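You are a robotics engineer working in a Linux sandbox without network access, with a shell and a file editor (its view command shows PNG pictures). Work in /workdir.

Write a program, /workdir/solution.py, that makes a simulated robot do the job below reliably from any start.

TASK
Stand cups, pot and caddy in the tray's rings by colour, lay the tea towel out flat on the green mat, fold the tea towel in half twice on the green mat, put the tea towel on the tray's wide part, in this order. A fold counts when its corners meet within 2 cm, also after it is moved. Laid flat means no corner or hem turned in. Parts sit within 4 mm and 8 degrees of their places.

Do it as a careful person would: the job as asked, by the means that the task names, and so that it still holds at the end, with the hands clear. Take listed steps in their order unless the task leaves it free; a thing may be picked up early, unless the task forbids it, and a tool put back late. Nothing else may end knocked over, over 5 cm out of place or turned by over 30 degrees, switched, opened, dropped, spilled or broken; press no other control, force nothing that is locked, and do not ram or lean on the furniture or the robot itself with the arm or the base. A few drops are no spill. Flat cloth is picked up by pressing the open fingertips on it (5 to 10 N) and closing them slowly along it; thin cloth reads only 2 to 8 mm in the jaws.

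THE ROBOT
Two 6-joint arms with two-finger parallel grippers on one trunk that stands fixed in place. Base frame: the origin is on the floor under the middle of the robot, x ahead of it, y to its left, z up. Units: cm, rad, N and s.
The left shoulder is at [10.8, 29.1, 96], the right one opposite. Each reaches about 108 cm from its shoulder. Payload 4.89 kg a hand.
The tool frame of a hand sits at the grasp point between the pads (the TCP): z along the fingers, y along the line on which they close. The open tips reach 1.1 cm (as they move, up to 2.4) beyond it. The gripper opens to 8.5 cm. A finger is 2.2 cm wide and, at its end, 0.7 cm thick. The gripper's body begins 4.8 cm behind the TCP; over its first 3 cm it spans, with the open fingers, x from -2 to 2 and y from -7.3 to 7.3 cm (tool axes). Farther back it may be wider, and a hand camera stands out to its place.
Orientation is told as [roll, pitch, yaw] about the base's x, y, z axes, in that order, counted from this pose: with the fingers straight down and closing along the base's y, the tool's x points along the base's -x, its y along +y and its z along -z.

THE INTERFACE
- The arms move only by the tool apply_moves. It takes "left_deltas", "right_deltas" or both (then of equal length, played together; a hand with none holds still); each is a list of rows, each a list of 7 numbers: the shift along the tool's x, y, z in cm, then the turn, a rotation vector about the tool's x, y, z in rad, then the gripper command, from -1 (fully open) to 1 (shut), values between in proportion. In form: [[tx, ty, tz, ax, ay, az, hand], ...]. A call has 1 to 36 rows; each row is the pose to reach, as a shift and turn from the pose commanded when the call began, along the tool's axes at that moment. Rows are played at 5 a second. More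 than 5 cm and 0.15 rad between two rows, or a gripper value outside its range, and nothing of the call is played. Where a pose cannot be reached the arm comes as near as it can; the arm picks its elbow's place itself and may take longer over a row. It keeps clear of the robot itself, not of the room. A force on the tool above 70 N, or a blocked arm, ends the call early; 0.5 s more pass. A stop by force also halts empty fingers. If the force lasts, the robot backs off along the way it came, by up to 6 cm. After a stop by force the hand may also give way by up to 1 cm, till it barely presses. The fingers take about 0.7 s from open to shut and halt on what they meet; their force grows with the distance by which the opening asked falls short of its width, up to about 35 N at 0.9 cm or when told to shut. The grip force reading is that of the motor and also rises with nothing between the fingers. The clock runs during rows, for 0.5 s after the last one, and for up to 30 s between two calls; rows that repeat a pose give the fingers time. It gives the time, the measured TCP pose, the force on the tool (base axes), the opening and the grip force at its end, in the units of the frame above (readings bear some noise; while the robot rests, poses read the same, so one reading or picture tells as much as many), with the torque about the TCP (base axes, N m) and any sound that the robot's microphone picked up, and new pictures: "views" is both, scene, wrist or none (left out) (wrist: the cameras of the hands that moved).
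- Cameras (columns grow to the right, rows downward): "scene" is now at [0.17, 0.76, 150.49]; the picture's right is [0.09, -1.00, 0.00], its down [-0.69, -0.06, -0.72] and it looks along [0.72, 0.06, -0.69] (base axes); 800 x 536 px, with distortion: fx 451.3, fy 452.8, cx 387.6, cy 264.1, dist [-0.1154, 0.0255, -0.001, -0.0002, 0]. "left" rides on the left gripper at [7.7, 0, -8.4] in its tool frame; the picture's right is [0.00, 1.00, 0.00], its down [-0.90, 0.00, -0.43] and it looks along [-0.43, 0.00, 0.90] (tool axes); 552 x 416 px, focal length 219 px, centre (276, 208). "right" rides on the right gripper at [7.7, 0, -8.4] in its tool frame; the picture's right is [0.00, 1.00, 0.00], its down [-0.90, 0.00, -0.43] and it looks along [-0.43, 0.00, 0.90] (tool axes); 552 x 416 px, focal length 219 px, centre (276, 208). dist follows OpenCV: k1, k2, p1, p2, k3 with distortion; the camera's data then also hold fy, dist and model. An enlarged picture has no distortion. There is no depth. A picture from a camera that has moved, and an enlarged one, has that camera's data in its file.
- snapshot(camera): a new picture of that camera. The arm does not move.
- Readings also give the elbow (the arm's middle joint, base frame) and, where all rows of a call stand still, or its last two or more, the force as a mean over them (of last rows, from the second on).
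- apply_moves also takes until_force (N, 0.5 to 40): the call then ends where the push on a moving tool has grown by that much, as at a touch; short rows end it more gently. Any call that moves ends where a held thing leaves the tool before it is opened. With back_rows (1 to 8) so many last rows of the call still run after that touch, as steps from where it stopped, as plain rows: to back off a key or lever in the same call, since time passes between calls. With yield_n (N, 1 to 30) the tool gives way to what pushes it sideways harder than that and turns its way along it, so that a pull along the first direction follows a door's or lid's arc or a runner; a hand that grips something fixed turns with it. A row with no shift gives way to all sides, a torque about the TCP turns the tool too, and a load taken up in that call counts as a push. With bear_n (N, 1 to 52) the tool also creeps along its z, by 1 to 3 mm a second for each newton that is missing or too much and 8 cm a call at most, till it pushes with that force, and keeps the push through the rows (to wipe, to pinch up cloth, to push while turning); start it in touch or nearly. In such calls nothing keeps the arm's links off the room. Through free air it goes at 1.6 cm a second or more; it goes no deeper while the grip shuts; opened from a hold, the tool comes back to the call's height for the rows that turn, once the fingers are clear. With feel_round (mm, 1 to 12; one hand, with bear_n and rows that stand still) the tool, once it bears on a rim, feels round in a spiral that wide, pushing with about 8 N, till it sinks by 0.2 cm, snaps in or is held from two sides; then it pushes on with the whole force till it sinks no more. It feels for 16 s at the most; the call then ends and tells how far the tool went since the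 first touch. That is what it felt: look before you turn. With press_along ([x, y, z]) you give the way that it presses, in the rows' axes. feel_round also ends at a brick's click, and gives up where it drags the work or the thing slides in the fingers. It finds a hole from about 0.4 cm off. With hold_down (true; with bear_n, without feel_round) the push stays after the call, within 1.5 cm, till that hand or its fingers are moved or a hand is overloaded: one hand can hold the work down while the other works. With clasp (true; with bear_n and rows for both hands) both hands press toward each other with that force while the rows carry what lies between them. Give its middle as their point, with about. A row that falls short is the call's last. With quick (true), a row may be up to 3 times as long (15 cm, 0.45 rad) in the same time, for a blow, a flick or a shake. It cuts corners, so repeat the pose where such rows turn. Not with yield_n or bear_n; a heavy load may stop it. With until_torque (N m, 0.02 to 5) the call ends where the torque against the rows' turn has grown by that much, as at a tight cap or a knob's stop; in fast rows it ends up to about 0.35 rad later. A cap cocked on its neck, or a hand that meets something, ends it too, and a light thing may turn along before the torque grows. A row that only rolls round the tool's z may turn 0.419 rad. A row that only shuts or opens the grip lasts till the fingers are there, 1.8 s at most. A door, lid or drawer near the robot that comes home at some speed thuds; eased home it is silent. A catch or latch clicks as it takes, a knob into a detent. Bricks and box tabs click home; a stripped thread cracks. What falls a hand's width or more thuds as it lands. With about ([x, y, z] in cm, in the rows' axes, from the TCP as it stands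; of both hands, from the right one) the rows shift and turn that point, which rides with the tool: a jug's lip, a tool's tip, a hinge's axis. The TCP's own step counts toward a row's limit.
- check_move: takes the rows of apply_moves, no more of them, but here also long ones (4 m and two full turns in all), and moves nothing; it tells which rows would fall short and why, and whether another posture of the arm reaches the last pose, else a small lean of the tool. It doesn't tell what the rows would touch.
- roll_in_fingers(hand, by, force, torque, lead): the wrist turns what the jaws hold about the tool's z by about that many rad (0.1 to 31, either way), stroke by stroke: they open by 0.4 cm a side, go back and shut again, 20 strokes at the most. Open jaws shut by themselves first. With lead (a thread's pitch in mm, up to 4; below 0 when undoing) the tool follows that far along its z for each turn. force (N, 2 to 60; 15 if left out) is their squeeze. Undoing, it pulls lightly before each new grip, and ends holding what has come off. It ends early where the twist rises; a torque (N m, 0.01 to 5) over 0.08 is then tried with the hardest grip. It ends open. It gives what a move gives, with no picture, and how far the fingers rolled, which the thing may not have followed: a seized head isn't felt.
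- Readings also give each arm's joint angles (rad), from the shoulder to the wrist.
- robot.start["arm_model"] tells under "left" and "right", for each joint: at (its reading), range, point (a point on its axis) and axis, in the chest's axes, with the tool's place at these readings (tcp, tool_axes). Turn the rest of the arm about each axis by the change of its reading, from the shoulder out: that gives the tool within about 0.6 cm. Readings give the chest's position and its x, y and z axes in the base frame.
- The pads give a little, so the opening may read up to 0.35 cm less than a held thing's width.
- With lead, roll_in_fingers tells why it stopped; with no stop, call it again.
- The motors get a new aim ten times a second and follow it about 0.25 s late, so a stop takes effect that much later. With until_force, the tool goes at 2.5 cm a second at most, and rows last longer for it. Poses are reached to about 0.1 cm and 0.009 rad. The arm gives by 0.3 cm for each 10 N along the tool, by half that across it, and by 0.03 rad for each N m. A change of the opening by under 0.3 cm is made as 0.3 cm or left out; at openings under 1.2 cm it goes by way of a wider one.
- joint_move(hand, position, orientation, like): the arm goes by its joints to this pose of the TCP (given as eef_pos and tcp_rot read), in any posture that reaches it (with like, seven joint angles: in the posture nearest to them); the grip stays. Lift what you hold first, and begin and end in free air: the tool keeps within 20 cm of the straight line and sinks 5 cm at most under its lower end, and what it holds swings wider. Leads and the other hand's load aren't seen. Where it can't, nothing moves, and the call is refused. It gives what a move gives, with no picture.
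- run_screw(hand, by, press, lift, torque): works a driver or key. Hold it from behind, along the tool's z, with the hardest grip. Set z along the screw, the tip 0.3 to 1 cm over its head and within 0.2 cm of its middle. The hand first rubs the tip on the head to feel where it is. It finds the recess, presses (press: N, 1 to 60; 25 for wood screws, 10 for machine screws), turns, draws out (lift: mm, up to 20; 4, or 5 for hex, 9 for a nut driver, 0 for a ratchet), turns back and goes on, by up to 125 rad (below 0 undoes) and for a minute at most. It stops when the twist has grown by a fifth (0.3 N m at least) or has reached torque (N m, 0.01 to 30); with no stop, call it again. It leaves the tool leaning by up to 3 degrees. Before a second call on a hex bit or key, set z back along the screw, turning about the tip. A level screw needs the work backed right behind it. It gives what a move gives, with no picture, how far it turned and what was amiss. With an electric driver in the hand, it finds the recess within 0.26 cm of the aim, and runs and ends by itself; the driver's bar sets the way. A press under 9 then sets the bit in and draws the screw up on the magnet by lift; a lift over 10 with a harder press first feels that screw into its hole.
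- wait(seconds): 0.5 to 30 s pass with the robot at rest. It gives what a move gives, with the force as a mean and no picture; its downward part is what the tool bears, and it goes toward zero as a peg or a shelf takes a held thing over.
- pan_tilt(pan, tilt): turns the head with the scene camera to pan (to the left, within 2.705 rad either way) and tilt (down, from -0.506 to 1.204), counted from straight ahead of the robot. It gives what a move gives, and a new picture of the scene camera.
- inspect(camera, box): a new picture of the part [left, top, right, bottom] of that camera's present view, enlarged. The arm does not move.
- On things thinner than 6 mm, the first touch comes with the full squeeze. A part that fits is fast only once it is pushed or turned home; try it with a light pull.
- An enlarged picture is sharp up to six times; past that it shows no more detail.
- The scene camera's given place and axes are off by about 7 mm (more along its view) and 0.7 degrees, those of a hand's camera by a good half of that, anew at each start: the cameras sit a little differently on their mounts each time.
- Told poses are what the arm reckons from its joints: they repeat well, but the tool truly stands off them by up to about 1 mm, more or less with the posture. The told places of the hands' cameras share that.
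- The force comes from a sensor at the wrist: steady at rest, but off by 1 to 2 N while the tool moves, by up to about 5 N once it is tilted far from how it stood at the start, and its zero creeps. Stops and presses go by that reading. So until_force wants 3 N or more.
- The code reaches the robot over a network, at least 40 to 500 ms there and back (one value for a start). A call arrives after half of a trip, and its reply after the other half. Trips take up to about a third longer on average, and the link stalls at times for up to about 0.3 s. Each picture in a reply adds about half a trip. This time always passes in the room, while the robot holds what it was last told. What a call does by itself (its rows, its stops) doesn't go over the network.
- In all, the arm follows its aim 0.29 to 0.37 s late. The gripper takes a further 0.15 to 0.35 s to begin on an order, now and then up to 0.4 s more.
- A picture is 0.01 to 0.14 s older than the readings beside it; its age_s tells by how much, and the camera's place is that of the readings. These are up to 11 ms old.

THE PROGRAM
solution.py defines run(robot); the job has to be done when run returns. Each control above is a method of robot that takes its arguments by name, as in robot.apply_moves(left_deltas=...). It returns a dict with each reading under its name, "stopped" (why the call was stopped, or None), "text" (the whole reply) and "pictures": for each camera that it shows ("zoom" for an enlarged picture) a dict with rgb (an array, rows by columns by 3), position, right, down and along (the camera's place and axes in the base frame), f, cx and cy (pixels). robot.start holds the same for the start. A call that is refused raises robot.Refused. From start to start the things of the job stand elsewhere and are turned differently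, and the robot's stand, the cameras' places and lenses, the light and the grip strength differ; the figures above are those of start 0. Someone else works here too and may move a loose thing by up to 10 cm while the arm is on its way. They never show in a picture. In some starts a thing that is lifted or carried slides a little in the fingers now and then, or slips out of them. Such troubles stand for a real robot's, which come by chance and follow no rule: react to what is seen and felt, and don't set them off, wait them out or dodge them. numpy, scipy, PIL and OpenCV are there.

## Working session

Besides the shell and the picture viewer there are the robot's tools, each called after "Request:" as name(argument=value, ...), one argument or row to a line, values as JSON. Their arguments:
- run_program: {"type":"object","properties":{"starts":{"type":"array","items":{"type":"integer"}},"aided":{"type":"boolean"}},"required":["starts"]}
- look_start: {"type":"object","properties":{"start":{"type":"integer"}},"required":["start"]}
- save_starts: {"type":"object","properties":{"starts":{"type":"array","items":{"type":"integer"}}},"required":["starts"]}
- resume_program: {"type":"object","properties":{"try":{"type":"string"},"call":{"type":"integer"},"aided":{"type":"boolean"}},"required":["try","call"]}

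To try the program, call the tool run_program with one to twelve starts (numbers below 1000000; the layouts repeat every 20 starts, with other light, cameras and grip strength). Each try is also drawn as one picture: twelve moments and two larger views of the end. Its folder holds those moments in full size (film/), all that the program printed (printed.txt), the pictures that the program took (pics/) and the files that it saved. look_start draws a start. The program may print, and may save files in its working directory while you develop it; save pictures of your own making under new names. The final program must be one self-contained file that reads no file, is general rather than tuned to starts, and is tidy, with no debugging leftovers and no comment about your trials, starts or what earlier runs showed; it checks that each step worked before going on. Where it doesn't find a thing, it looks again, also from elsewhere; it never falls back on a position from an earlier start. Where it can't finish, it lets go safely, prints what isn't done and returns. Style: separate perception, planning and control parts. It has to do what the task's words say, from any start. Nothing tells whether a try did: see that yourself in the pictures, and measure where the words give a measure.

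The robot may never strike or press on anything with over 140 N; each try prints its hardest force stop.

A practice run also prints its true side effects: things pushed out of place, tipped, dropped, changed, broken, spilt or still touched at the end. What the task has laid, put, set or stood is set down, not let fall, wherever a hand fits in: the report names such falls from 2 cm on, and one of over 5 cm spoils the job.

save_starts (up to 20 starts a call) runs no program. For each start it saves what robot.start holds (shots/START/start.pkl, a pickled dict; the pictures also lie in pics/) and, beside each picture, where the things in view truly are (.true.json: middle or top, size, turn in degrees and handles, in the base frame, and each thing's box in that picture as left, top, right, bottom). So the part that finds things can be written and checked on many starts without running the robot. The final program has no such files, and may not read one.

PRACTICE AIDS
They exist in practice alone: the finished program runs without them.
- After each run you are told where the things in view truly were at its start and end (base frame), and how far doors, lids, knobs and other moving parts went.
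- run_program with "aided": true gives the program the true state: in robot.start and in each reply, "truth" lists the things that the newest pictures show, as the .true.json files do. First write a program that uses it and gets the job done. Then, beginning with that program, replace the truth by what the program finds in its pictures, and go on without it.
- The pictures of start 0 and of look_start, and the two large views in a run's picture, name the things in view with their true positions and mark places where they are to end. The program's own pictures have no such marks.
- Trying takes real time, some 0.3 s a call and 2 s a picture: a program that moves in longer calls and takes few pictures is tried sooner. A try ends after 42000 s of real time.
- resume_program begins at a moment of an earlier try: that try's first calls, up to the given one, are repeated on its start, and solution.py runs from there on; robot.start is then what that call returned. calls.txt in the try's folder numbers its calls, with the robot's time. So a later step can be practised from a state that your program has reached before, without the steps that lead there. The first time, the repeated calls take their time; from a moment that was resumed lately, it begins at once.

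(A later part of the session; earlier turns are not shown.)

```bash
cd /workdir; cat src/60_rig.py src/62_cloth.py src/70_table.py src/72_tea_set.py
```

```text
# ======================================================================================
# Control: arms, grippers and cameras
# ======================================================================================

BRISK, STEADY, GENTLE = 4.8, 3.0, 1.0
PARKED = {"left": Pose([48.0, 62.0, 104.0]), "right": Pose([50.0, -50.0, 104.0])}


class Rig:
    """The robot, commanded in poses of the base frame. Paces are in cm a row."""

    def __init__(self, robot):
        self.robot, self.reply = robot, robot.start
        self.arms = {hand: Arm(robot.start, hand) for hand in HANDS}
        self.asked = {hand: min(FULLY_OPEN, self.opening(hand)) for hand in HANDS}
        self.lenses = dict(robot.start["pictures"])
        self.mounts = {camera: np.zeros(6) for camera in self.lenses}
        self.whites = {camera: white_of(picture["rgb"]) for camera, picture in self.lenses.items()}

    def call(self, control, **arguments):
        try:
            return getattr(self.robot, control)(**arguments)
        except self.robot.Refused as refusal:
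            raise Trouble(f"{control} was refused ({refusal})") from None

    def pose(self, hand):
        return Pose.from_readings(self.reply[hand + "_eef_pos"], self.reply[hand + "_tcp_rot"],
                                  self.arms[hand].rough_yaw(self.reply[hand + "_joint angles"]))

    def opening(self, hand):
        return self.reply[hand + "_width"]

    def force(self, hand):
        return np.array(self.reply[hand + "_ft_force"], float)

    def tip(self, hand):
        return self.pose(hand).place_of(tip_reach(self.opening(hand)) * UP)

    @staticmethod
    def row(base, pose, opening):
        return [*map(float, (pose.position - base.position) @ base.axes),
                *map(float, Rotation.from_matrix(base.axes.T @ pose.axes).as_rotvec()),
                float(1 - 2 * opening / FULLY_OPEN)]

    def play(self, rows, **options):
        """Plays rows of poses, in as many calls as it takes; tells whether they all ran."""
        while any(rows.values()):
            bases = {hand: self.pose(hand) for hand in rows}
            count = min(len(list(itertools.takewhile(lambda pose: bases[hand].turn_to(pose) < 2.4,
                                                     rows[hand][:36]))) for hand in rows)
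            deltas = {hand + "_deltas": [self.row(bases[hand], pose, self.asked[hand])
                                         for pose in poses[:count]] for hand, poses in rows.items()}
            self.reply = self.call("apply_moves", **deltas, **options)
            if self.reply["stopped"]:
                return False
            for hand, poses in rows.items():
                if distance(self.pose(hand).position, poses[count - 1].position) > 1.5:
                    raise Trouble(f"the {hand} arm fell short of a pose")
            rows = {hand: poses[count:] for hand, poses in rows.items()}
        return True

    def move(self, paths, pace=BRISK):
        """Moves one hand or both together along lists of poses."""
        paths = {hand: [self.pose(hand), *map(self.arms[hand].eased, path)]
                 for hand, path in paths.items()}
        if paths and not self.play(path_rows(paths, pace)):
            raise Trouble(self.reply["stopped"])

    def go(self, hand, *poses, pace=BRISK):
        self.move({hand: poses}, pace)

    def go_until_touch(self, hand, *poses, pace, force=4.0):
        """Moves along poses; tells whether the hand met something on the way."""
        return not self.play(path_rows({hand: [self.pose(hand), *poses]}, pace), until_force=force)

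    def feel_for_hole(self, hand):
        """Presses what the hand holds down and feels round until it sinks."""
        pose = self.pose(hand)
        self.play({hand: [pose] * 2}, bear_n=8.0, feel_round=5.0,
                  press_along=[*map(float, -UP @ pose.axes)])

    def preset(self, hands, opening):
        """Asks for an opening that the jaws take during the next move."""
        self.asked.update({hand: opening for hand in hands})

    def grip(self, hands, opening):
        """Sets the opening of the hands' jaws and waits for them."""
        self.preset(hands, opening)
        self.play({hand: [self.pose(hand)] for hand in hands})

    def sweep_jaws(self, hands, opening, press, lead):
        """Shuts the jaws, or opens them from shut, slowly and with their tips pressing down.

        With a lead other than zero, only the finger on that side moves over the ground.
        """
        count, deltas = round(max(opening, *map(self.asked.get, hands)) / 0.45) - 1, {}
        for hand in hands:
            base, wide = self.pose(hand), max(opening, self.asked[hand])
            steps = [wide, wide, *np.linspace(wide, 1.3, count), 0.0, 0.0][::-1 if opening else 1]
            deltas[hand + "_deltas"] = [
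                self.row(base, base.shifted(at_height(lead, 0.0) * (step - steps[0]) / 2), step)
                for step in steps]
        self.reply = self.call("apply_moves", **deltas, bear_n=press)
        self.preset(hands, opening)

    def rise(self, hands, z, pace=STEADY):
        """Lifts the hands that are lower than z straight up to that height."""
        poses = {hand: self.pose(hand) for hand in hands}
        self.move({hand: [pose.raised_to(z)] for hand, pose in poses.items()
                   if pose.position[2] < z - 1}, pace)

    def park(self, hands):
        self.move({hand: [PARKED[hand]] for hand in hands})

    def turn_head(self, pan, tilt):
        self.reply = self.call("pan_tilt", pan=pan, tilt=tilt)
        self.lenses["scene"] = self.reply["pictures"]["scene"]

    def picture(self, camera, framing=None):
        """A new picture; enlarged round the points of framing, if they are given."""
        if framing is None:
            return self.call("snapshot", camera=camera)["pictures"][camera]
        lens = self.lenses[camera]
        if camera in HANDS:
            pose = self.pose(camera)
            axes = zip(("right", "down", "along"), CAMERA_AXES @ pose.axes.T)
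            lens = dict(lens, position=pose.place_of(CAMERA_PLACE), **dict(axes))
        pixels = View(lens, self.mounts[camera]).project(framing)[0]
        size = np.array(lens["rgb"].shape[1::-1])
        half = size / 2 * np.clip((np.ptp(pixels, axis=0) / size).max(), 0.17, 0.98)
        middle = np.clip((pixels.min(axis=0) + pixels.max(axis=0)) / 2, half, size - half)
        box = [int(round(value)) for value in (*(middle - half), *(middle + half))]
        return self.call("inspect", camera=camera, box=box)["pictures"]["zoom"]

    def look(self, camera, framing=None):
        return View(self.picture(camera, framing), self.mounts[camera], self.whites[camera],
                    self.opening(camera) if camera in HANDS else None)


# ======================================================================================
# Control: pinching, stretching, sliding and letting go of cloth
# ======================================================================================

PINCH_PRESS, SLIDE_PRESS, SPREAD_PRESS = 8.0, 5.0, 4.0


def set_fingertips_down(rig, poses, clear_z):
    """Brings the hands by way of a clear height to just above the poses."""
    rig.rise(poses, clear_z, BRISK)
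    rig.move({hand: [pose.raised_to(clear_z), pose.shifted(3.5 * UP)]
              for hand, pose in poses.items()})
    rig.move({hand: [pose.shifted(0.4 * UP)] for hand, pose in poses.items()}, GENTLE)


def take_cloth(rig, pinches, clear_z, lead=(0.0, 0.0)):
    """Presses the open fingertips on the cloth, shuts them and checks that they hold it."""
    for hand, pinch in pinches.items():
        rig.preset([hand], pinch.opening)
    set_fingertips_down(rig, {hand: pinch.pose for hand, pinch in pinches.items()}, clear_z)
    rig.sweep_jaws(pinches, 0.0, PINCH_PRESS, lead)
    if not all(holds_cloth(rig, hand) for hand in pinches):
        raise Trouble("the fingers did not catch the towel")


def holds_cloth(rig, hand):
    return rig.asked[hand] == 0.0 and rig.opening(hand) > 0.12


def carry_cloth(rig, paths, pace):
    rig.move(paths, pace)
    if not all(holds_cloth(rig, hand) for hand in paths):
        raise Trouble("the towel slipped out of the fingers")


def pull_taut(rig):
    """Moves the hands apart along y until the cloth between them is taut; returns its span."""
    def span():
        return rig.tip("left")[1] - rig.tip("right")[1]

    shift = at_height(LEFTWARD * max(math.hypot(TOWEL_LENGTH, TOWEL_WIDTH) - span(), 0.0) / 2, 0.0)
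    paths = {hand: [rig.pose(hand), rig.pose(hand).shifted(SIDE[hand] * shift)] for hand in HANDS}
    rig.play(path_rows(paths, 0.3), until_force=3.0)
    if not all(holds_cloth(rig, hand) for hand in HANDS):
        raise Trouble("the towel slipped out of the fingers")
    return span()


def slide_cloth(rig, slides, clear_z):
    """Presses the open fingertips on the cloth at the first poses and slides it to the last."""
    rig.preset(slides, PINCH_OPENINGS[1])
    set_fingertips_down(rig, {hand: first for hand, (first, _) in slides.items()}, clear_z)
    rows = path_rows({hand: [first.shifted(0.4 * UP), last.shifted(0.4 * UP)]
                      for hand, (first, last) in slides.items()}, GENTLE)
    rig.play({hand: [rig.pose(hand)] * 3 + poses for hand, poses in rows.items()}, bear_n=SLIDE_PRESS)
    rig.rise(slides, clear_z)


def release_cloth(rig, hands, clear_z):
    """Opens the jaws and draws the fingers back along themselves, then up."""
    rig.grip(hands, 2.8)
    rig.move({hand: [pose.shifted(-5.0 * pose.axes[:, 2])]
              for hand in hands for pose in [rig.pose(hand)]}, 2.0)
    rig.rise(hands, clear_z, BRISK)


# ======================================================================================
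# The job: getting to know the table
# ======================================================================================

@dataclass
class Table:
    z: float
    mat: Rectangle

    @property
    def clear_z(self):
        """The height at which a hand passes over everything on the table."""
        return self.z + 13.0

    @property
    def near_x(self):
        return self.mat.centre[0] - self.mat.width / 2

    @property
    def left_y(self):
        return self.mat.centre[1] + self.mat.length / 2

    @property
    def tray_side(self):
        """The corners of the region that holds the tray, the things and the heaped towel."""
        return self.mat.centre + (-32.0, 0.0), self.mat.centre + (32.0, 75.0)


def locate_mat(rig):
    """The table with its rough height, and the head's view of it; looked for from several places."""
    for attempt, (x, y) in enumerate(((60.0, -15.0), (68.0, -35.0), (62.0, 0.0))):
        rig.move({"left": [PARKED["left"]], "right": [Pose([x, y, 108.0])]})
        from_hand = rig.look("right")
        rig.park(HANDS)
        if attempt:
            rig.turn_head(0.2 * (-1) ** attempt, 0.8)
        from_head = rig.look("scene")
        z = guess_table_height(from_head, from_hand)
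        mat = z and find_mat(from_head, z)
        if mat:
            return Table(z, mat), from_head
    raise Trouble("the green mat was not found")


def touch_table(rig, table):
    """The table's exact height, felt with the fingertips on the mat."""
    def tip_at(z):
        return Pose.placing(tip_reach(3.0) * UP, at_height(table.mat.point(-0.3, 0.4), z), 0.0, (0, 0))

    rig.preset(["right"], 3.0)
    rig.go("right", tip_at(table.z + 15), tip_at(table.z + 7))
    if not rig.go_until_touch("right", tip_at(table.z - 7), pace=0.4):
        raise Trouble("the table was not felt under the mat")
    z = rig.tip("right")[2]
    rig.rise(["right"], z + 15)
    return z


def calibrate_cameras(rig, table):
    """Finds each camera's colour cast and true mounting; returns the mat's exact outline."""
    targets = {"right": table.mat.point(-0.4, 0.45), "left": table.mat.point(0.75, 0.4)}
    pictures = {hand: [] for hand in targets}
    rig.preset(HANDS, FULLY_OPEN)
    for station in ((36, 1.1, -0.15), (30, 0.4, 0.4), (44, 0.0, 0.0), (38, -1.1, -0.1)):
        rig.move({hand: [rig.arms[hand].viewpoint(at_height(target, table.z), *station)]
                  for hand, target in targets.items()})
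        for hand in targets:
            pictures[hand].append(rig.picture(hand))
    rig.park(HANDS)
    pictures["scene"] = [rig.picture("scene", at_height(table.mat.corners(3.0), table.z))]
    mat = table.mat
    for camera, shots in pictures.items():
        opening = FULLY_OPEN if camera in HANDS else None
        white = table_white([View(shot, opening=opening) for shot in shots], mat, table.z)
        mount, mat, misfit = calibrate_mount(shots, white, opening, mat, table.z)
        if misfit > 1.0:
            raise Trouble(f"the {camera} camera does not show the mat's edges clearly")
        rig.whites[camera], rig.mounts[camera] = white, mount
    return mat


def measure_table(rig):
    table, view = locate_mat(rig)
    table.z = touch_table(rig, table)
    table.mat = find_mat(view, table.z) or table.mat
    table.mat = calibrate_cameras(rig, table)
    return table


# ======================================================================================
# The job: cups, pot and caddy into their rings
# ======================================================================================

@dataclass
class TeaSet:
    """The tray, the kind that each ring is meant for, and the things that were found."""
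    tray: Tray
    kinds: list
    things: list
    towel_spots: np.ndarray

    def seated(self, ring):
        return next((thing for thing in self.things if thing.kind is self.kinds[ring]
                     and distance(thing.foot[:2], self.tray.seat(ring)[:2]) < 0.45), None)

    @property
    def loose(self):
        seated = [self.seated(ring) for ring in range(4)]
        return [thing for thing in self.things if thing not in seated]

    def obstacles_for(self, thing):
        return Obstacles(self.tray, [other for other in self.things if other is not thing],
                         self.towel_spots)


def view_tray_side(rig, table, variant):
    """Views of the tray's side of the table from the head and from two places of the left hand."""
    low, high = table.tray_side
    middle = at_height([(low[0] + high[0]) / 2, table.left_y + 12], table.z)
    swing = 0.35 * (0, 1, -1)[variant % 3]
    rig.park(["left"])
    views = [rig.look("scene", at_height(list(itertools.product(
        (low[0] + 4, high[0] - 2), (table.left_y - 12, table.left_y + 42))), table.z))]
    for aside, yaw in ((8.0, swing - 0.5), (-8.0, swing + 0.5)):
        rig.go("left", rig.arms["left"].viewpoint(middle + (0, aside, 0), 38.0, yaw, 0.15))
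        views.append(rig.look("left"))
    return views


def survey_tea_set(rig, table, variant, known=None):
    """Finds the tray and the things. Rings that things hide keep the kinds known before."""
    views = view_tray_side(rig, table, variant)
    tray, fit = refine_tray(views, known.tray, known.things) if known else (None, 0.0)
    tray = tray if fit > 0.5 else find_tray(views, *table.tray_side, table.z)
    kinds = tray and (known.kinds if known else ring_kinds(views, tray))
    if not kinds:
        raise Trouble("the tray and its rings were not found")
    return TeaSet(tray, kinds, find_things(views, *table.tray_side, tray),
                  stripe_spots(views[0], *table.tray_side, table.z + 2.0))


def holds_thing(rig, kind):
    return rig.asked["left"] + 0.15 < rig.opening("left") < 2 * kind.radius + 0.2


def pick_up(rig, thing, grasp, table):
    """Looks at the thing from close by, grips it and lifts it to the carrying height."""
    width, rise = 2 * thing.kind.radius, (table.z + CARRY_HEIGHT - thing.foot[2]) * UP
    rig.preset(["left"], width + PICK_GAP)
    rig.go("left", grasp.pose(thing.foot + rise))
    view = rig.look("left")
    seen = refine_thing([view], thing, 1.0)
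    if seen.score < 0.4 or colour_share([view], thing.kind, seen.foot[None])[0] < 0.45:
        raise Trouble(f"the {thing.kind.name} is no longer where it was")
    thing.foot = seen.foot
    if rig.go_until_touch("left", grasp.pose(thing.foot + 5.0 * UP), grasp.pose(thing.foot),
                          pace=0.5, force=6.0):
        raise Trouble(f"the fingers met something above the {thing.kind.name}")
    rig.grip(["left"], width - SQUEEZE)
    if not holds_thing(rig, thing.kind):
        raise Trouble(f"the {thing.kind.name} is not between the fingers")
    rig.go("left", grasp.pose(thing.foot + rise), pace=2.0)


def sight_ring(rig, tea_set, thing, grasp):
    """Updates the tray's pose from the hand's camera; returns the held foot in tool axes."""
    view, pose = rig.look("left"), rig.pose("left")
    meant = Thing(thing.kind, pose.place_of(grasp.foot_in_hand))
    held = refine_thing([view], meant, 1.3, np.array([pose.axes[:, 1], UP]))
    held = held if held.score > 0.5 else meant
    others = [other for other in tea_set.things if other is not thing]
    tray, fit = refine_tray([view], tea_set.tray, others + [held], reach=0.6)
    if fit < 0.35:
        raise Trouble("the tray is no longer where it was")
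    tea_set.tray = tray
    return (held.foot - pose.position) @ pose.axes


def lower_into_ring(rig, tea_set, thing, ring, grasp):
    """Steers the held thing over its ring by sight and lowers it till it stands on the floor."""
    def over_seat(height):
        return grasp.holding(in_hand, tea_set.tray.seat(ring) + height * UP)

    def on_floor():
        return rig.pose("left").place_of(in_hand)[2] < tea_set.tray.floor_z + 0.35

    in_hand = grasp.foot_in_hand
    rig.go("left", over_seat(CARRY_HEIGHT - Tray.FLOOR), pace=STEADY)
    in_hand = sight_ring(rig, tea_set, thing, grasp)
    for _ in range(2):
        rig.go("left", over_seat(1.9), pace=1.5)
        in_hand = sight_ring(rig, tea_set, thing, grasp)
        rig.go_until_touch("left", over_seat(1.3), over_seat(-0.7), pace=0.2)
        if not on_floor():
            rig.feel_for_hole("left")
        if on_floor() and holds_thing(rig, thing.kind):
            return tea_set.tray.seat(ring)
    raise Trouble(f"the {thing.kind.name} does not go into its ring")


def let_go_of(rig, kind):
    rig.grip(["left"], 2 * kind.radius + RELEASE_GAP)
    rig.go("left", rig.pose("left").shifted((CARRY_HEIGHT - Tray.FLOOR) * UP), pace=2.0)


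def put_back(rig, thing, grasp, table):
    above = grasp.pose(at_height(thing.foot, table.z + CARRY_HEIGHT))
    rig.rise(["left"], above.position[2])
    rig.go("left", above, pace=STEADY)
    rig.go_until_touch("left", grasp.pose(thing.foot - 0.5 * UP), pace=0.4)
    let_go_of(rig, thing.kind)


def fill_ring(rig, table, tea_set, ring):
    """Brings the handiest loose thing of the ring's kind into the ring."""
    kind, arm = tea_set.kinds[ring], rig.arms["left"]
    plans = [(*plan_carry(arm, thing, tea_set.tray.seat(ring), tea_set.obstacles_for(thing)), thing)
             for thing in tea_set.loose if thing.kind is kind]
    cost, at_pick, at_ring, thing = min(plans, key=lambda plan: plan[0], default=(math.inf,) * 4)
    if cost == math.inf:
        raise Trouble(f"no {kind.name} was found within reach")
    pick_up(rig, thing, at_pick, table)
    try:
        thing.foot = lower_into_ring(rig, tea_set, thing, ring, at_ring)
    except Trouble:
        if holds_thing(rig, kind):
            put_back(rig, thing, at_pick, table)
        raise
    let_go_of(rig, kind)


def seat_tea_set(rig, table, tea_set=None):
    """Fills the rings until a fresh look shows each thing in its own; returns that look."""
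    for attempt in range(10):
        try:
            tea_set = survey_tea_set(rig, table, attempt, tea_set)
            empty = [ring for ring in ring_order(rig.arms["left"], tea_set.tray)
                     if not tea_set.seated(ring)]
            if not empty:
                return tea_set
            for ring in empty:
                fill_ring(rig, table, tea_set, ring)
        except Trouble as trouble:
            print(f"Looking again: {trouble}.")
            rig.grip(["left"], min(max(rig.opening("left"), 2 * CUP.radius) + RELEASE_GAP, FULLY_OPEN))
        rig.rise(["left"], table.z + 22)
        rig.preset(["left"], FULLY_OPEN)
    raise Trouble("not all of the cups, pot and caddy could be stood in their rings")
```

```bash
cd /workdir; cat src/74_towel.py src/76_folds.py src/90_run.py; cat exp/dev.py exp/y3.py; cat build.sh tmp/st.sh tmp/lg.sh
```

```text
# ======================================================================================
# The job: laying the towel out flat
# ======================================================================================

def flat_middle(table):
    """Where the spread towel's middle is meant to be: on the mat's near part, in easy reach."""
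    return np.array([table.near_x + 4.0 + TOWEL_WIDTH / 2, table.mat.centre[1]])


def look_at_mat(rig, table):
    """The towel as the right hand's camera sees it from above the mat."""
    middle = flat_middle(table) + 1.5 * AHEAD
    rig.move({"left": [Pose([table.near_x + 5.0, table.left_y + 22.0, table.z + 24.0], -0.6)],
              "right": [rig.arms["right"].viewpoint(at_height(middle, table.z), 52.0)]})
    frame = Rectangle(middle + 2.0 * AHEAD, LEFTWARD, table.mat.length + 4, 48.0)
    view = rig.look("right", at_height(frame.corners(), table.z))
    return TowelView(view, table.mat, table.z, is_green)


def draw_out(rig, table, hand, pinch):
    """Lifts the pinched towel till it hangs freely and draws it out across the mat."""
    other = HANDS[1 - HANDS.index(hand)]
    hang = math.hypot(TOWEL_LENGTH, TOWEL_WIDTH) - 3.0
    travel = hang + (7.0 if hand == "left" else 0.0)  # the table is free only on the tray's side
    last = np.array([table.near_x + 7.0, table.mat.centre[1] - SIDE[hand] * 20.5])
    turned = turn_between(pinch.ridge, TRAIL[hand])
    rig.rise([other], table.z + 20, BRISK)
    rig.go(other, PARKED[other])
    carry_cloth(rig, {hand: [
        pinch.at(pinch.spot, table.z + 12), pinch.at(pinch.spot, table.z + hang + 1, turned / 2),
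        *(pinch.at(last + (travel - gone) * TRAIL[hand], table.z + height, turned)
          for gone, height in laying_track(hang - 1.0, travel, 1.6))]}, 4.0)
    release_cloth(rig, [hand], table.clear_z)


def fetch_towel(rig, table, tea_set, misses):
    """Brings the towel from the tray's side of the table onto the mat."""
    rig.park(HANDS)
    spots = stripe_spots(rig.look("scene"), *table.tray_side, table.z + 2.0)
    middle = spots.mean(axis=0) if len(spots) > 3 else np.mean(table.tray_side, axis=0)
    for standoff in (46.0, 30.0):
        rig.go("left", rig.arms["left"].viewpoint(at_height(middle, table.z), standoff, 0.0, -0.2))
        spots = stripe_spots(rig.look("left"), middle - 30, middle + 30, table.z + 1.0, 0.25)
        if len(spots) < 40:
            raise Trouble("the towel was not found")
        middle = spots[spots[:, 1] > np.median(spots[:, 1])].mean(axis=0)
    pinch = plan_fetch(rig.arms["left"], spots, tea_set.obstacles_for(None), misses)
    if pinch is None:
        raise Trouble("the fingers cannot get at the towel")
    misses.places.append(pinch.spot)
    take_cloth(rig, {"left": pinch}, table.clear_z)
    draw_out(rig, table, "left", pinch)


def spread_out(rig, table, pinches, way):
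    """Lifts the towel with both hands, pulls it taut and lays it out; returns the way it went.

    If it turns out to be held by its diagonal, it is laid toward the robot, with its tips drawn
    in so that they stay on the mat.
    """
    take_cloth(rig, pinches, table.clear_z)
    hold, hang, travel, middle = Hold(pinches), TOWEL_WIDTH - 2.2, 36.0, flat_middle(table)
    hold.span -= 1.5
    carry_cloth(rig, hold.paths(hold.lifting(middle, math.pi / 2, table.z, hang + 2.8)), 4.0)
    hold.span = pull_taut(rig) - 0.5
    by_diagonal = hold.span > TOWEL_LENGTH
    way = -AHEAD if by_diagonal else way
    stations = [(middle + (gone - travel + 16.0) * way, table.z + height, math.pi / 2)
                for gone, height in laying_track(hang, travel, 2.0)]
    carry_cloth(rig, hold.paths(stations[:1]), STEADY)
    carry_cloth(rig, hold.paths(stations[1:]), STEADY)
    if by_diagonal:
        hold.span = TOWEL_LENGTH - 1.0
        carry_cloth(rig, hold.paths(stations[-1:]), GENTLE)
    release_cloth(rig, HANDS, table.clear_z)
    return way


def slide_into_place(rig, table, towel, way, least):
    """Slides the towel over the mat, which also rolls out a trailing hem that is turned under."""
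    goal = flat_middle(table) + TOWEL_WIDTH / 2 * way
    slide_cloth(rig, plan_slide(rig.arms, towel, way, goal[0], least, table.z), table.clear_z)


def flat_outline(towel, table):
    """The towel's rectangle if it lies open and square on the mat, with nothing turned in."""
    if towel.area < 0.95 * TOWEL_AREA:
        return None
    outline, misfit = towel.rectangle()
    whole = outline.length > TOWEL_LENGTH - 0.8 and outline.width > TOWEL_WIDTH - 0.7
    handy = abs(outline.along[1]) > 0.94 and outline.centre[0] < flat_middle(table)[0] + 5.0
    return outline if whole and handy and misfit < 1.0 else None


def open_further(rig, table, towel, misses, by_one_tip):
    """Takes the towel on the mat by two tips if two are far enough apart, else by one.

    Returns the way in which both hands laid it out, if they did.
    """
    pinches, way = plan_spread(rig.arms, towel, table.z, misses)
    if pinches and not by_one_tip:
        misses.places += [pinch.spot for pinch in pinches.values()]
        return spread_out(rig, table, pinches, way)
    lift = plan_lift(rig.arms, towel, table.z, misses)
    if lift is None:
        raise Trouble("no tip of the towel is within reach")
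    hand, pinch = lift
    misses.places.append(pinch.spot)
    take_cloth(rig, {hand: pinch}, table.clear_z)
    draw_out(rig, table, hand, pinch)
    return None


def free_hands(rig, table):
    """After a mishap: lets go of the towel, laying it down first if a hand has it in the air."""
    aloft = [hand for hand in HANDS if holds_cloth(rig, hand) and rig.tip(hand)[2] > table.z + 4][:1]
    release_cloth(rig, [hand for hand in HANDS if hand not in aloft and (
        holds_cloth(rig, hand) or rig.tip(hand)[2] < table.z + 6)], table.clear_z)
    for hand in aloft:
        pinch = Pinch(rig.arms[hand], rig.tip(hand)[:2], TRAIL[hand], 0.0, rig.pose(hand))
        try:
            draw_out(rig, table, hand, pinch)
        except Trouble:
            release_cloth(rig, [hand], table.clear_z)


def lay_flat(rig, table, tea_set):
    """Works on the towel until a fresh look shows it flat on the mat; returns its outline."""
    misses, laid, pushed, lifts = Misses(), None, False, 0
    for _ in range(30):
        try:
            towel = look_at_mat(rig, table)
            outline = flat_outline(towel, table)
            if outline:
                return outline
            way, laid = laid, None
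            if towel.area < 120:
                fetch_towel(rig, table, tea_set, misses)
            elif towel.is_open and way is not None:
                slide_into_place(rig, table, towel, -way, 6.5)
            elif towel.is_open and not pushed and towel.outline[:, 0].min() < table.near_x + 0.7:
                pushed = True
                slide_into_place(rig, table, towel, AHEAD, 3.0)
            else:
                laid = open_further(rig, table, towel, misses, lifts % 6 == 5 and not towel.is_open)
                pushed, lifts = False, lifts + 1
            misses = Misses()
        except Trouble as trouble:
            print(f"Looking again: {trouble}.")
            free_hands(rig, table)
    raise Trouble("the towel could not be laid flat")


# ======================================================================================
# The job: folding the towel and putting it on the tray
# ======================================================================================

def folded_outline(towel, length, width, leeway):
    """The rectangle of a folded towel, provided that its layers lie on each other."""
    if towel.area < 0.7 * length * width:
        raise Trouble("the towel does not lie as it was folded")
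    outline, misfit = towel.rectangle()
    if max(outline.length - length, outline.width - width, misfit) > leeway:
        raise Trouble("the folded towel's corners do not meet")
    return outline


def fold_at(rig, table, pinches, last, way, bearing, hang, lean):
    """Lifts the towel by its crease so that the halves hang together, and lays them out."""
    if pinches is None:
        raise Trouble("the towel's middle line is out of reach")
    take_cloth(rig, pinches, table.clear_z)
    hold, travel = Hold(pinches), hang + 10.5
    hold.span -= 0.2
    first = last - travel * way
    carry_cloth(rig, hold.paths(hold.lifting(first, bearing, table.z, hang + 2.8)), STEADY)
    carry_cloth(rig, hold.paths([
        (first + gone * way, table.z + height, bearing, -lean * min(gone / hang, 1.0) * way)
        for gone, height in laying_track(hang, travel, 1.0 + lean)[1:]]), 2.5)
    release_cloth(rig, HANDS, table.clear_z)


def fold_first(rig, table, flat):
    """Halves the towel's length; the crease ends on the left. Returns the new outline.

    The half that ends underneath takes the longer way round the bend at the fingers, so the
    crease is pinched a little off the middle.
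    """
    leftward = flat.along * np.sign(flat.along[1])
    pinches = plan_crease(rig.arms, flat.centre - 0.4 * leftward, left_of(leftward), flat.width,
                          table.z, 1)
    last = np.array([flat_middle(table)[0] - 1.5, min(-3.0, table.left_y - 6.0)])  # both hands reach
    fold_at(rig, table, pinches, last, LEFTWARD, math.pi, TOWEL_LENGTH / 2 - 0.7, 0.0)
    return folded_outline(look_at_mat(rig, table), TOWEL_WIDTH, TOWEL_LENGTH / 2, 3.0)


def fold_second(rig, table, half):
    """Halves the towel's width; the crease ends on the near side. Returns the new outline."""
    away = half.along * np.sign(half.along[0])
    pinches = plan_crease(rig.arms, half.centre + 0.3 * away, left_of(away), half.width, table.z, 2)
    last = np.array([table.near_x + 5.5, half.centre[1]])
    fold_at(rig, table, pinches, last, -AHEAD, math.pi / 2, TOWEL_WIDTH / 2 - 2.0, 0.6)
    return folded_outline(look_at_mat(rig, table), TOWEL_LENGTH / 2, TOWEL_WIDTH / 2, 3.0)


def sight_tray(rig, table, tea_set):
    """Looks with the head whether the tray still stands where it did, and notes it if not."""
    view = rig.look("scene", at_height(tea_set.tray.footprint.corners(8.0), table.z))
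    if refine_tray([view], tea_set.tray, tea_set.things)[1] < 0.35:
        tea_set.tray = find_tray([view], *table.tray_side, table.z) or tea_set.tray


def tow_onto_tray(rig, table, tea_set, packet):
    """Tows the folded towel by its closed end into the wide part and smooths the pinch out."""
    def tow(part):
        spare = opening / 2 * way_into(tea_set.tray)  # room for the move that opens the pinch
        carry_cloth(rig, {"left": [
            pinch.at(place + spare, z, bearing - angle_of(way)).shifted(-at_height(spare, 0.0))
            for place, z, bearing in towing_track(tea_set.tray, start, angle_of(way), lead)[part]]}, 2.5)

    way, opening = packet.along * np.sign(packet.along[1]), PINCH_OPENINGS[4]
    lead = packet.length / 2 - 2.2 - opening
    start = packet.centre + lead * way
    pinch, _ = plan_pinch(rig.arms["left"], start + opening / 2 * way, -left_of(way), table.z + 0.3,
                          opening)
    if pinch is None:
        raise Trouble("the folded towel is out of reach")
    rig.park(["right"])
    sight_tray(rig, table, tea_set)
    take_cloth(rig, {"left": pinch}, table.clear_z, way)
    tow(slice(None, -10))
    sight_tray(rig, table, tea_set)
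    tow(slice(-10, None))
    rig.sweep_jaws(["left"], opening, SPREAD_PRESS, way_into(tea_set.tray))
    rig.rise(["left"], table.clear_z)


def look_at_wide_part(rig, tray):
    place = tray.wide_part
    rig.go("left", rig.arms["left"].viewpoint(at_height(place.centre, tray.floor_z), 32.0))
    return TowelView(rig.look("left", at_height(place.corners(2.0), tray.floor_z)), place,
                     tray.floor_z, is_wood)


def fold_onto_tray(rig, table, tea_set):
    """Spreads, folds and moves the towel; begins anew if a fold or the move goes wrong."""
    for _ in range(4):
        flat = lay_flat(rig, table, tea_set)
        try:
            packet = fold_second(rig, table, fold_first(rig, table, flat))
            tow_onto_tray(rig, table, tea_set, packet)
            folded_outline(look_at_wide_part(rig, tea_set.tray), TOWEL_LENGTH / 2, TOWEL_WIDTH / 2, 4.0)
            return
        except Trouble as trouble:
            print(f"Beginning anew with the towel: {trouble}.")
            free_hands(rig, table)
    raise Trouble("the towel could not be folded and put on the tray")


# ======================================================================================
# The job as a whole
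# ======================================================================================

def withdraw(rig):
    """Opens the jaws where they are and takes the hands up and away."""
    for hand in HANDS:
        try:
            if rig.asked[hand] < rig.opening(hand) - 0.07:
                rig.grip([hand], min(rig.opening(hand) + 2.0, FULLY_OPEN))
            rig.rise([hand], PARKED[hand].position[2] - 10.0)
            rig.park([hand])
        except Trouble as trouble:
            print(f"The {hand} hand could not be taken away: {trouble}.")


def run(robot):
    rig = Rig(robot)
    to_do = ["stand cups, pot and caddy in their rings",
             "spread the towel, fold it twice and put it on the tray",
             "make sure that cups, pot and caddy still stand in their rings"]
    try:
        table = measure_table(rig)
        tea_set = seat_tea_set(rig, table)
        del to_do[0]
        fold_onto_tray(rig, table, tea_set)
        del to_do[0]
        seat_tea_set(rig, table, tea_set)
        print("Done.")
    except Trouble as trouble:
        print(f"Stopped: {trouble}. Not done: {'; '.join(to_do)}.")
    withdraw(rig)

# ---------------- development wrapper (not part of the final program) ----------------
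import time as _time, pickle as _pickle, traceback as _tb, builtins as _b, os as _os
np.set_printoptions(precision=2, suppress=True, linewidth=200)
_LOG = open('log.txt', 'a'); _b.print('WALL', _time.strftime('%H:%M:%S'), file=_LOG); _T0 = _time.time(); TRUTH = {}; CAP = [6500]
START = int(_os.getcwd().split('start')[-1].split('_')[0]) if 'start' in _os.getcwd() else -1
def log(*a): _b.print(*a, file=_LOG, flush=True)
def print(*a): log('PRINT', *a); _b.print(*a)
class _Spy:
    def __init__(s, robot):
        s.r = robot; s.start = robot.start; s.Refused = robot.Refused; s.n = 0; s.pics = 0; s.note(robot.start)
    def note(s, reply):
        t = reply.get('truth')
        if t:
            TRUTH['all'] = t
            for x in t: TRUTH[x['name']] = x
    def __getattr__(s, name):
        def call(**kw):
            if _time.time() - _T0 > CAP[0]: raise RuntimeError('dev time cap')
            s.n += 1; r = getattr(s.r, name)(**kw); s.note(r)
            if name in ('snapshot', 'inspect'):
                s.pics += 1; t = TRUTH.get('tea towel', {})
                log(f"{s.n:3d} pic {kw['camera']}", 'towel', t.get('own_corners'), t.get('lies_open'), t.get('top_z'))
            else:
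                hs = [h for h in HANDS if h + '_deltas' in kw]
                n = len(kw[hs[0] + '_deltas']) if hs else 0
                log(f"{s.n:3d} real {_time.time()-_T0:4.0f} t {r['time']:5.1f} n{n}", *[f"{h[0]} {r[h+'_eef_pos']} {np.array(r[h+'_tcp_rot'])} F{r[h+'_ft_force']} w{r[h+'_width']} g{r[h+'_gripper_force']}" for h in hs],
                    (r['stopped'] or '')[:70], *[x[:150] for x in r['text'].split('\n') if 'reach' in x or 'short' in x or 'sound' in x])
            return r
        return call
def _traced(name, show):
    f = globals().get(name)
    if f is None: return
    def g(*a, **k):
        r = f(*a, **k)
        try: log('   >', name, show(r, *a))
        except Exception as e: log('   >', name, 'show failed', e)
        return r
    globals()[name] = g
_NM = {'cup': 'small tea cup', 'pot': 'sugar pot', 'caddy': 'tea caddy'}
def _err(t):
    c = [x for x in TRUTH.get('all', []) if x['name'] == _NM[t.kind.name]]
    if not c: return ''
    x = min(c, key=lambda x: distance(x['centre'][:2], t.foot[:2]))
    return f"err {t.foot - np.r_[x['centre'][:2], x['foot_top_z'][0]]} tilt {x['tilt']}"
def _terr(t):
    x = TRUTH.get('tea tray')
    return x and f"err {t.centre - x['centre'][:2]} {math.degrees(wrap(t.yaw - math.radians(x['yaw']))):.1f}"
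_depth = [0]
_traced('touch_table', lambda r, *a: r)
_traced('calibrate_mount', lambda r, *a: (r[0], r[1].centre, round(r[2], 2)))
_traced('survey_tea_set', lambda r, *a: [(t.kind.name, t.foot, round(t.score, 2), _err(t)) for t in r.things])
_traced('refine_tray', lambda r, *a: (r[0].centre, round(r[1], 2), _terr(r[0])))
_traced('plan_carry', lambda r, *a: r)
_rt = refine_thing
def refine_thing(views, *a, **k):
    r = _rt(views, *a, **k)
    if len(views) == 1: log('   > refine_thing', r.kind.name, r.foot, 'from', a[0].foot, round(r.score, 2), _err(r))
    return r
_P = lambda ps: ps and {h: p and (p.spot, 'yaw', round(p.pose.yaw, 2), 'lean', p.pose.lean, 'op', p.opening) for h, p in ps.items()}
_traced('plan_spread', lambda r, *a: (_P(r[0]), r[1]))
_traced('plan_lift', lambda r, *a: r and _P({r[0]: r[1]}))
_traced('plan_fetch', lambda r, *a: _P({'left': r}))
_traced('plan_crease', lambda r, *a: _P(r))
_traced('plan_slide', lambda r, *a: {h: [p.position[:2] for p in v] for h, v in r.items()})
_traced('pull_taut', lambda r, *a: r)
_traced('flat_outline', lambda r, *a: r)
_N = [0]
def tc(): return np.array(TRUTH['tea towel']['own_corners'])[:, :2]
def _spread():
    if 'tea towel' not in TRUTH: return ''
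    c = tc()
    return f"SPREAD {np.round([distance(c[i], c[j]) for i, j in ((0, 1), (2, 3), (0, 3), (1, 2), (0, 2), (1, 3))], 1)}"
def draw_towel(tw, k=1):
    im = np.clip(tw.top.rgb * tw.top.seen[..., None], 0, 255).astype(np.uint8).copy(); tips = tw.tips() if len(tw.outline) else []
    P = lambda p: tuple(int(round(v)) for v in ((p - tw.top.low) / tw.CELL)[::-1])
    for t in tips:
        c = (255, 0, 0) if t.likeness > .6 else (255, 160, 0)
        cv2.line(im, P(t.place), P(t.place + 3 * t.along), c, 1)
    if 'tea towel' in TRUTH:
        for c in tc(): cv2.circle(im, P(c), 2, (255, 0, 255), 1)
    im = np.ascontiguousarray(im[::-1, ::-1]); H, W = im.shape[:2]
    for t in tips:
        x, y = P(t.place - 2 * unit(t.along + t.across)); cv2.putText(im, f"{t.likeness:.2f}".replace('0.', '.'), (W - x - 14, H - y + 4), 0, 0.4, (255, 255, 255))
    _N[0] += 1; cv2.putText(im, f"{START}/{_N[0]}", (4, 14), 0, 0.5, (255, 255, 0)); cv2.imwrite(f'top{_N[0]:02d}.png', im[:, :, ::-1])
    r, mf = tw.rectangle() if len(tw.outline) else (None, 0)
    return f"top{_N[0]} area {tw.area:.0f} " + (f"{r.centre} {r.length:.1f} x {r.width:.1f} dir {math.degrees(angle_of(r.along)):.0f} misfit {mf:.1f} " if r else '') + _spread()
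_traced('look_at_mat', lambda r, *a: draw_towel(r))
_traced('look_at_wide_part', lambda r, *a: draw_towel(r))
def _staged(name):
    f = globals().get(name)
    if f is None: return
    def g(*a, **k):
        log('STAGE', name, 'after call', a[0].robot.n)
        if name == 'fold_onto_tray': _keep(a[0], a[1], tea_set=_pack(a[2]))
        return f(*a, **k)
    globals()[name] = g
for _n in 'fold_onto_tray fetch_towel spread_out slide_into_place open_further fold_first fold_second tow_onto_tray free_hands seat_tea_set withdraw'.split(): _staged(_n)
def _pack(ts): return dict(tray=ts.tray.__dict__, kinds=[k.name for k in ts.kinds], things=[(t.kind.name, t.foot) for t in ts.things], spots=ts.towel_spots)
def _unpack(d):
    K = {k.name: k for k in KINDS}
    return TeaSet(Tray(**d['tray']), [K[n] for n in d['kinds']], [Thing(K[n], f) for n, f in d['things']], d['spots'])
def _keep(rig, table, **more):
    _pickle.dump(dict(start={k: v for k, v in rig.robot.start.items() if k in ('arm_model', 'chest position', 'pictures')}, mounts=rig.mounts, whites=rig.whites, z=table.z, mat=table.mat.__dict__, **more), open('state.pkl', 'wb'))
def _restore(robot, folder):
    st = _pickle.load(open(f'/workdir/runs/{folder}/state.pkl', 'rb'))
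    robot.start = dict(robot.start, **st['start']); rig = Rig(robot); rig.mounts, rig.whites = st['mounts'], st['whites']
    rig.asked = {h: (0.0 if rig.opening(h) < 1.5 else rig.opening(h)) for h in HANDS}
    return rig, Table(st['z'], Rectangle(**st['mat'])), st
#EXTRA#
_run = run
def run(robot):
    try: _run(_Spy(robot))
    except BaseException:
        log(_tb.format_exc()); raise
    log('END real', round(_time.time() - _T0))
# full chain, one attempt, with corner logging at each stage of the folds; variants by start
CAP[0] = 5000; ORDER = [20 + i for i in (1, 2, 3, 4, 5, 6, 8, 9, 10, 12, 15, 17)]
V = ORDER.index(START) if START in ORDER else 0
PINCH_OPENINGS_F1 = (3.5, 4.3)[V % 2]; TOWV = V % 3
log('VARIANT', V, 'f1 opening', PINCH_OPENINGS_F1, 'tow', TOWV)
_fh = free_hands; _tr = [0]
def free_hands(rig, table):
    _tr[0] += 1
    if _tr[0] > 4: raise RuntimeError('dev: fifth trouble')
    _fh(rig, table)
_lm = look_at_mat
def look_at_mat(rig, table):
    if _N[0] > 12: raise RuntimeError('dev: too many looks')
    return _lm(rig, table)
_lf = lay_flat; _nlf = [0]; SNAP = [None]; _T = [None]
def lay_flat(rig, table, ts):
    _nlf[0] += 1; _T[0] = table
    if _nlf[0] > 1: raise Trouble('dev: one attempt only')
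    r = _lf(rig, table, ts); SNAP[0] = True; return r
def snap(rig, tag):
    if not SNAP[0]: return
    c = np.array(TRUTH['tea towel']['own_corners']); tips = [rig.tip(h) for h in HANDS if rig.asked[h] == 0.0] or [rig.tip('left')]
    pts = np.array([t + d for t in tips for d in ((10, 12, 3), (-10, -12, 3))] + [at_height(t + d, 72.0) for t in tips for d in ((12, 14, 0), (-12, -14, 0))])
    rig.picture('scene', pts); log('SNAP', tag, np.array(TRUTH['tea towel']['own_corners']).tolist(), _spread(), [rig.opening(h) for h in HANDS])
def _snapped(name):
    f = globals()[name]
    def g(rig, *a, **k):
        r = f(rig, *a, **k); snap(rig, name); return r
    globals()[name] = g
for _n in ('take_cloth', 'carry_cloth'): _snapped(_n)
_pc = plan_crease
def plan_crease(arms, middle, way, length, z, layers):
    PINCH_OPENINGS[1] = PINCH_OPENINGS_F1; r = _pc(arms, middle, way, length, z, layers); PINCH_OPENINGS[1] = 3.5; return r
_fo = folded_outline
def folded_outline(towel, length, width, leeway): return _fo(towel, length, width, 5.0)
def tow_onto_tray(rig, table, tea_set, packet):
    log('STAGE tow_onto_tray after call', rig.robot.n)
    def tow(part):
        spare = opening / 2 * way_into(tea_set.tray) * one_open
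        carry_cloth(rig, {"left": [
            pinch.at(place + spare, z, bearing - angle_of(way)).shifted(-at_height(spare, 0.0))
            for place, z, bearing in towing_track(tea_set.tray, start, angle_of(way), lead)[part]]}, 2.5)
    one_shut, one_open = ((0, 0), (1, 1), (1, 0))[TOWV]
    way, opening = packet.along * np.sign(packet.along[1]), PINCH_OPENINGS[4]
    spot = packet.centre + (packet.length / 2 - 1.7 - opening / 2) * way
    start = spot - one_shut * opening / 2 * way
    lead = packet.length / 2 - 1.7 - opening / 2 - one_open * opening / 2
    pinch, _ = plan_pinch(rig.arms["left"], spot, -left_of(way), table.z + 0.3, opening)
    rig.park(["right"])
    take_cloth(rig, {"left": pinch}, table.clear_z, one_shut * way)
    tow(slice(None, -10)); tow(slice(-10, -5)); tow(slice(-5, None))
    rig.play({"left": [rig.pose("left")] * 5}, bear_n=SPREAD_PRESS)
    rig.sweep_jaws(["left"], opening, SPREAD_PRESS, one_open * way_into(tea_set.tray))
    rig.rise(["left"], table.clear_z)
#!/bin/bash
# ./build.sh -> final solution.py ; ./build.sh dev [extra.py] -> with logging wrapper
cd /workdir
cat src/*.py > solution.py
if [ "$1" = dev ]; then
  sed '/^#EXTRA#/,$d' exp/dev.py >> solution.py
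  shift; for f in "$@"; do cat "$f" >> solution.py; done
  sed '1,/^#EXTRA#/d' exp/dev.py >> solution.py
fi
python3 -m py_compile solution.py && wc -l solution.py; rm -rf __pycache__
#!/bin/bash
# st.sh RUN: towel-stage summary
sed -n '/STAGE fold_onto_tray/,$p' /workdir/runs/$1/log.txt | grep -E 'STAGE|> (look|pull|plan_sp|plan_li|plan_cr)|PRINT|n1[1-9] .* w0\.[0-9]* g.*(w0|$)' | sed -e 's/np.float64(\([^)]*\))/\1/g; s/array(\(\[[^]]*\]\))/\1/g; s/\([0-9]\.[0-9]\)[0-9]\+/\1/g; s/, /,/g; s/  */ /g; s/look_at_mat //; s/,.lean.,\[[-0. ,]*\]//g' | grep -v 'STAGE open_f\|STAGE spread_out\| real ' | cut -c1-${2:-170}
#!/bin/bash
# lg.sh RUN FROM TO [WIDTH]: compact log
sed -n "$2,$3p" /workdir/runs/$1/log.txt | sed -e 's/np.float64(\([^)]*\))/\1/g; s/array(\(\[[^]]*\]\))/\1/g; s/\([0-9]\.[0-9][0-9]\)[0-9]\+/\1/g; s/ real / /; s/, /,/g; s/  */ /g; s/stopped in row/STOP/; s/ g[0-9.-]*//g' | cut -c1-${4:-260}
```

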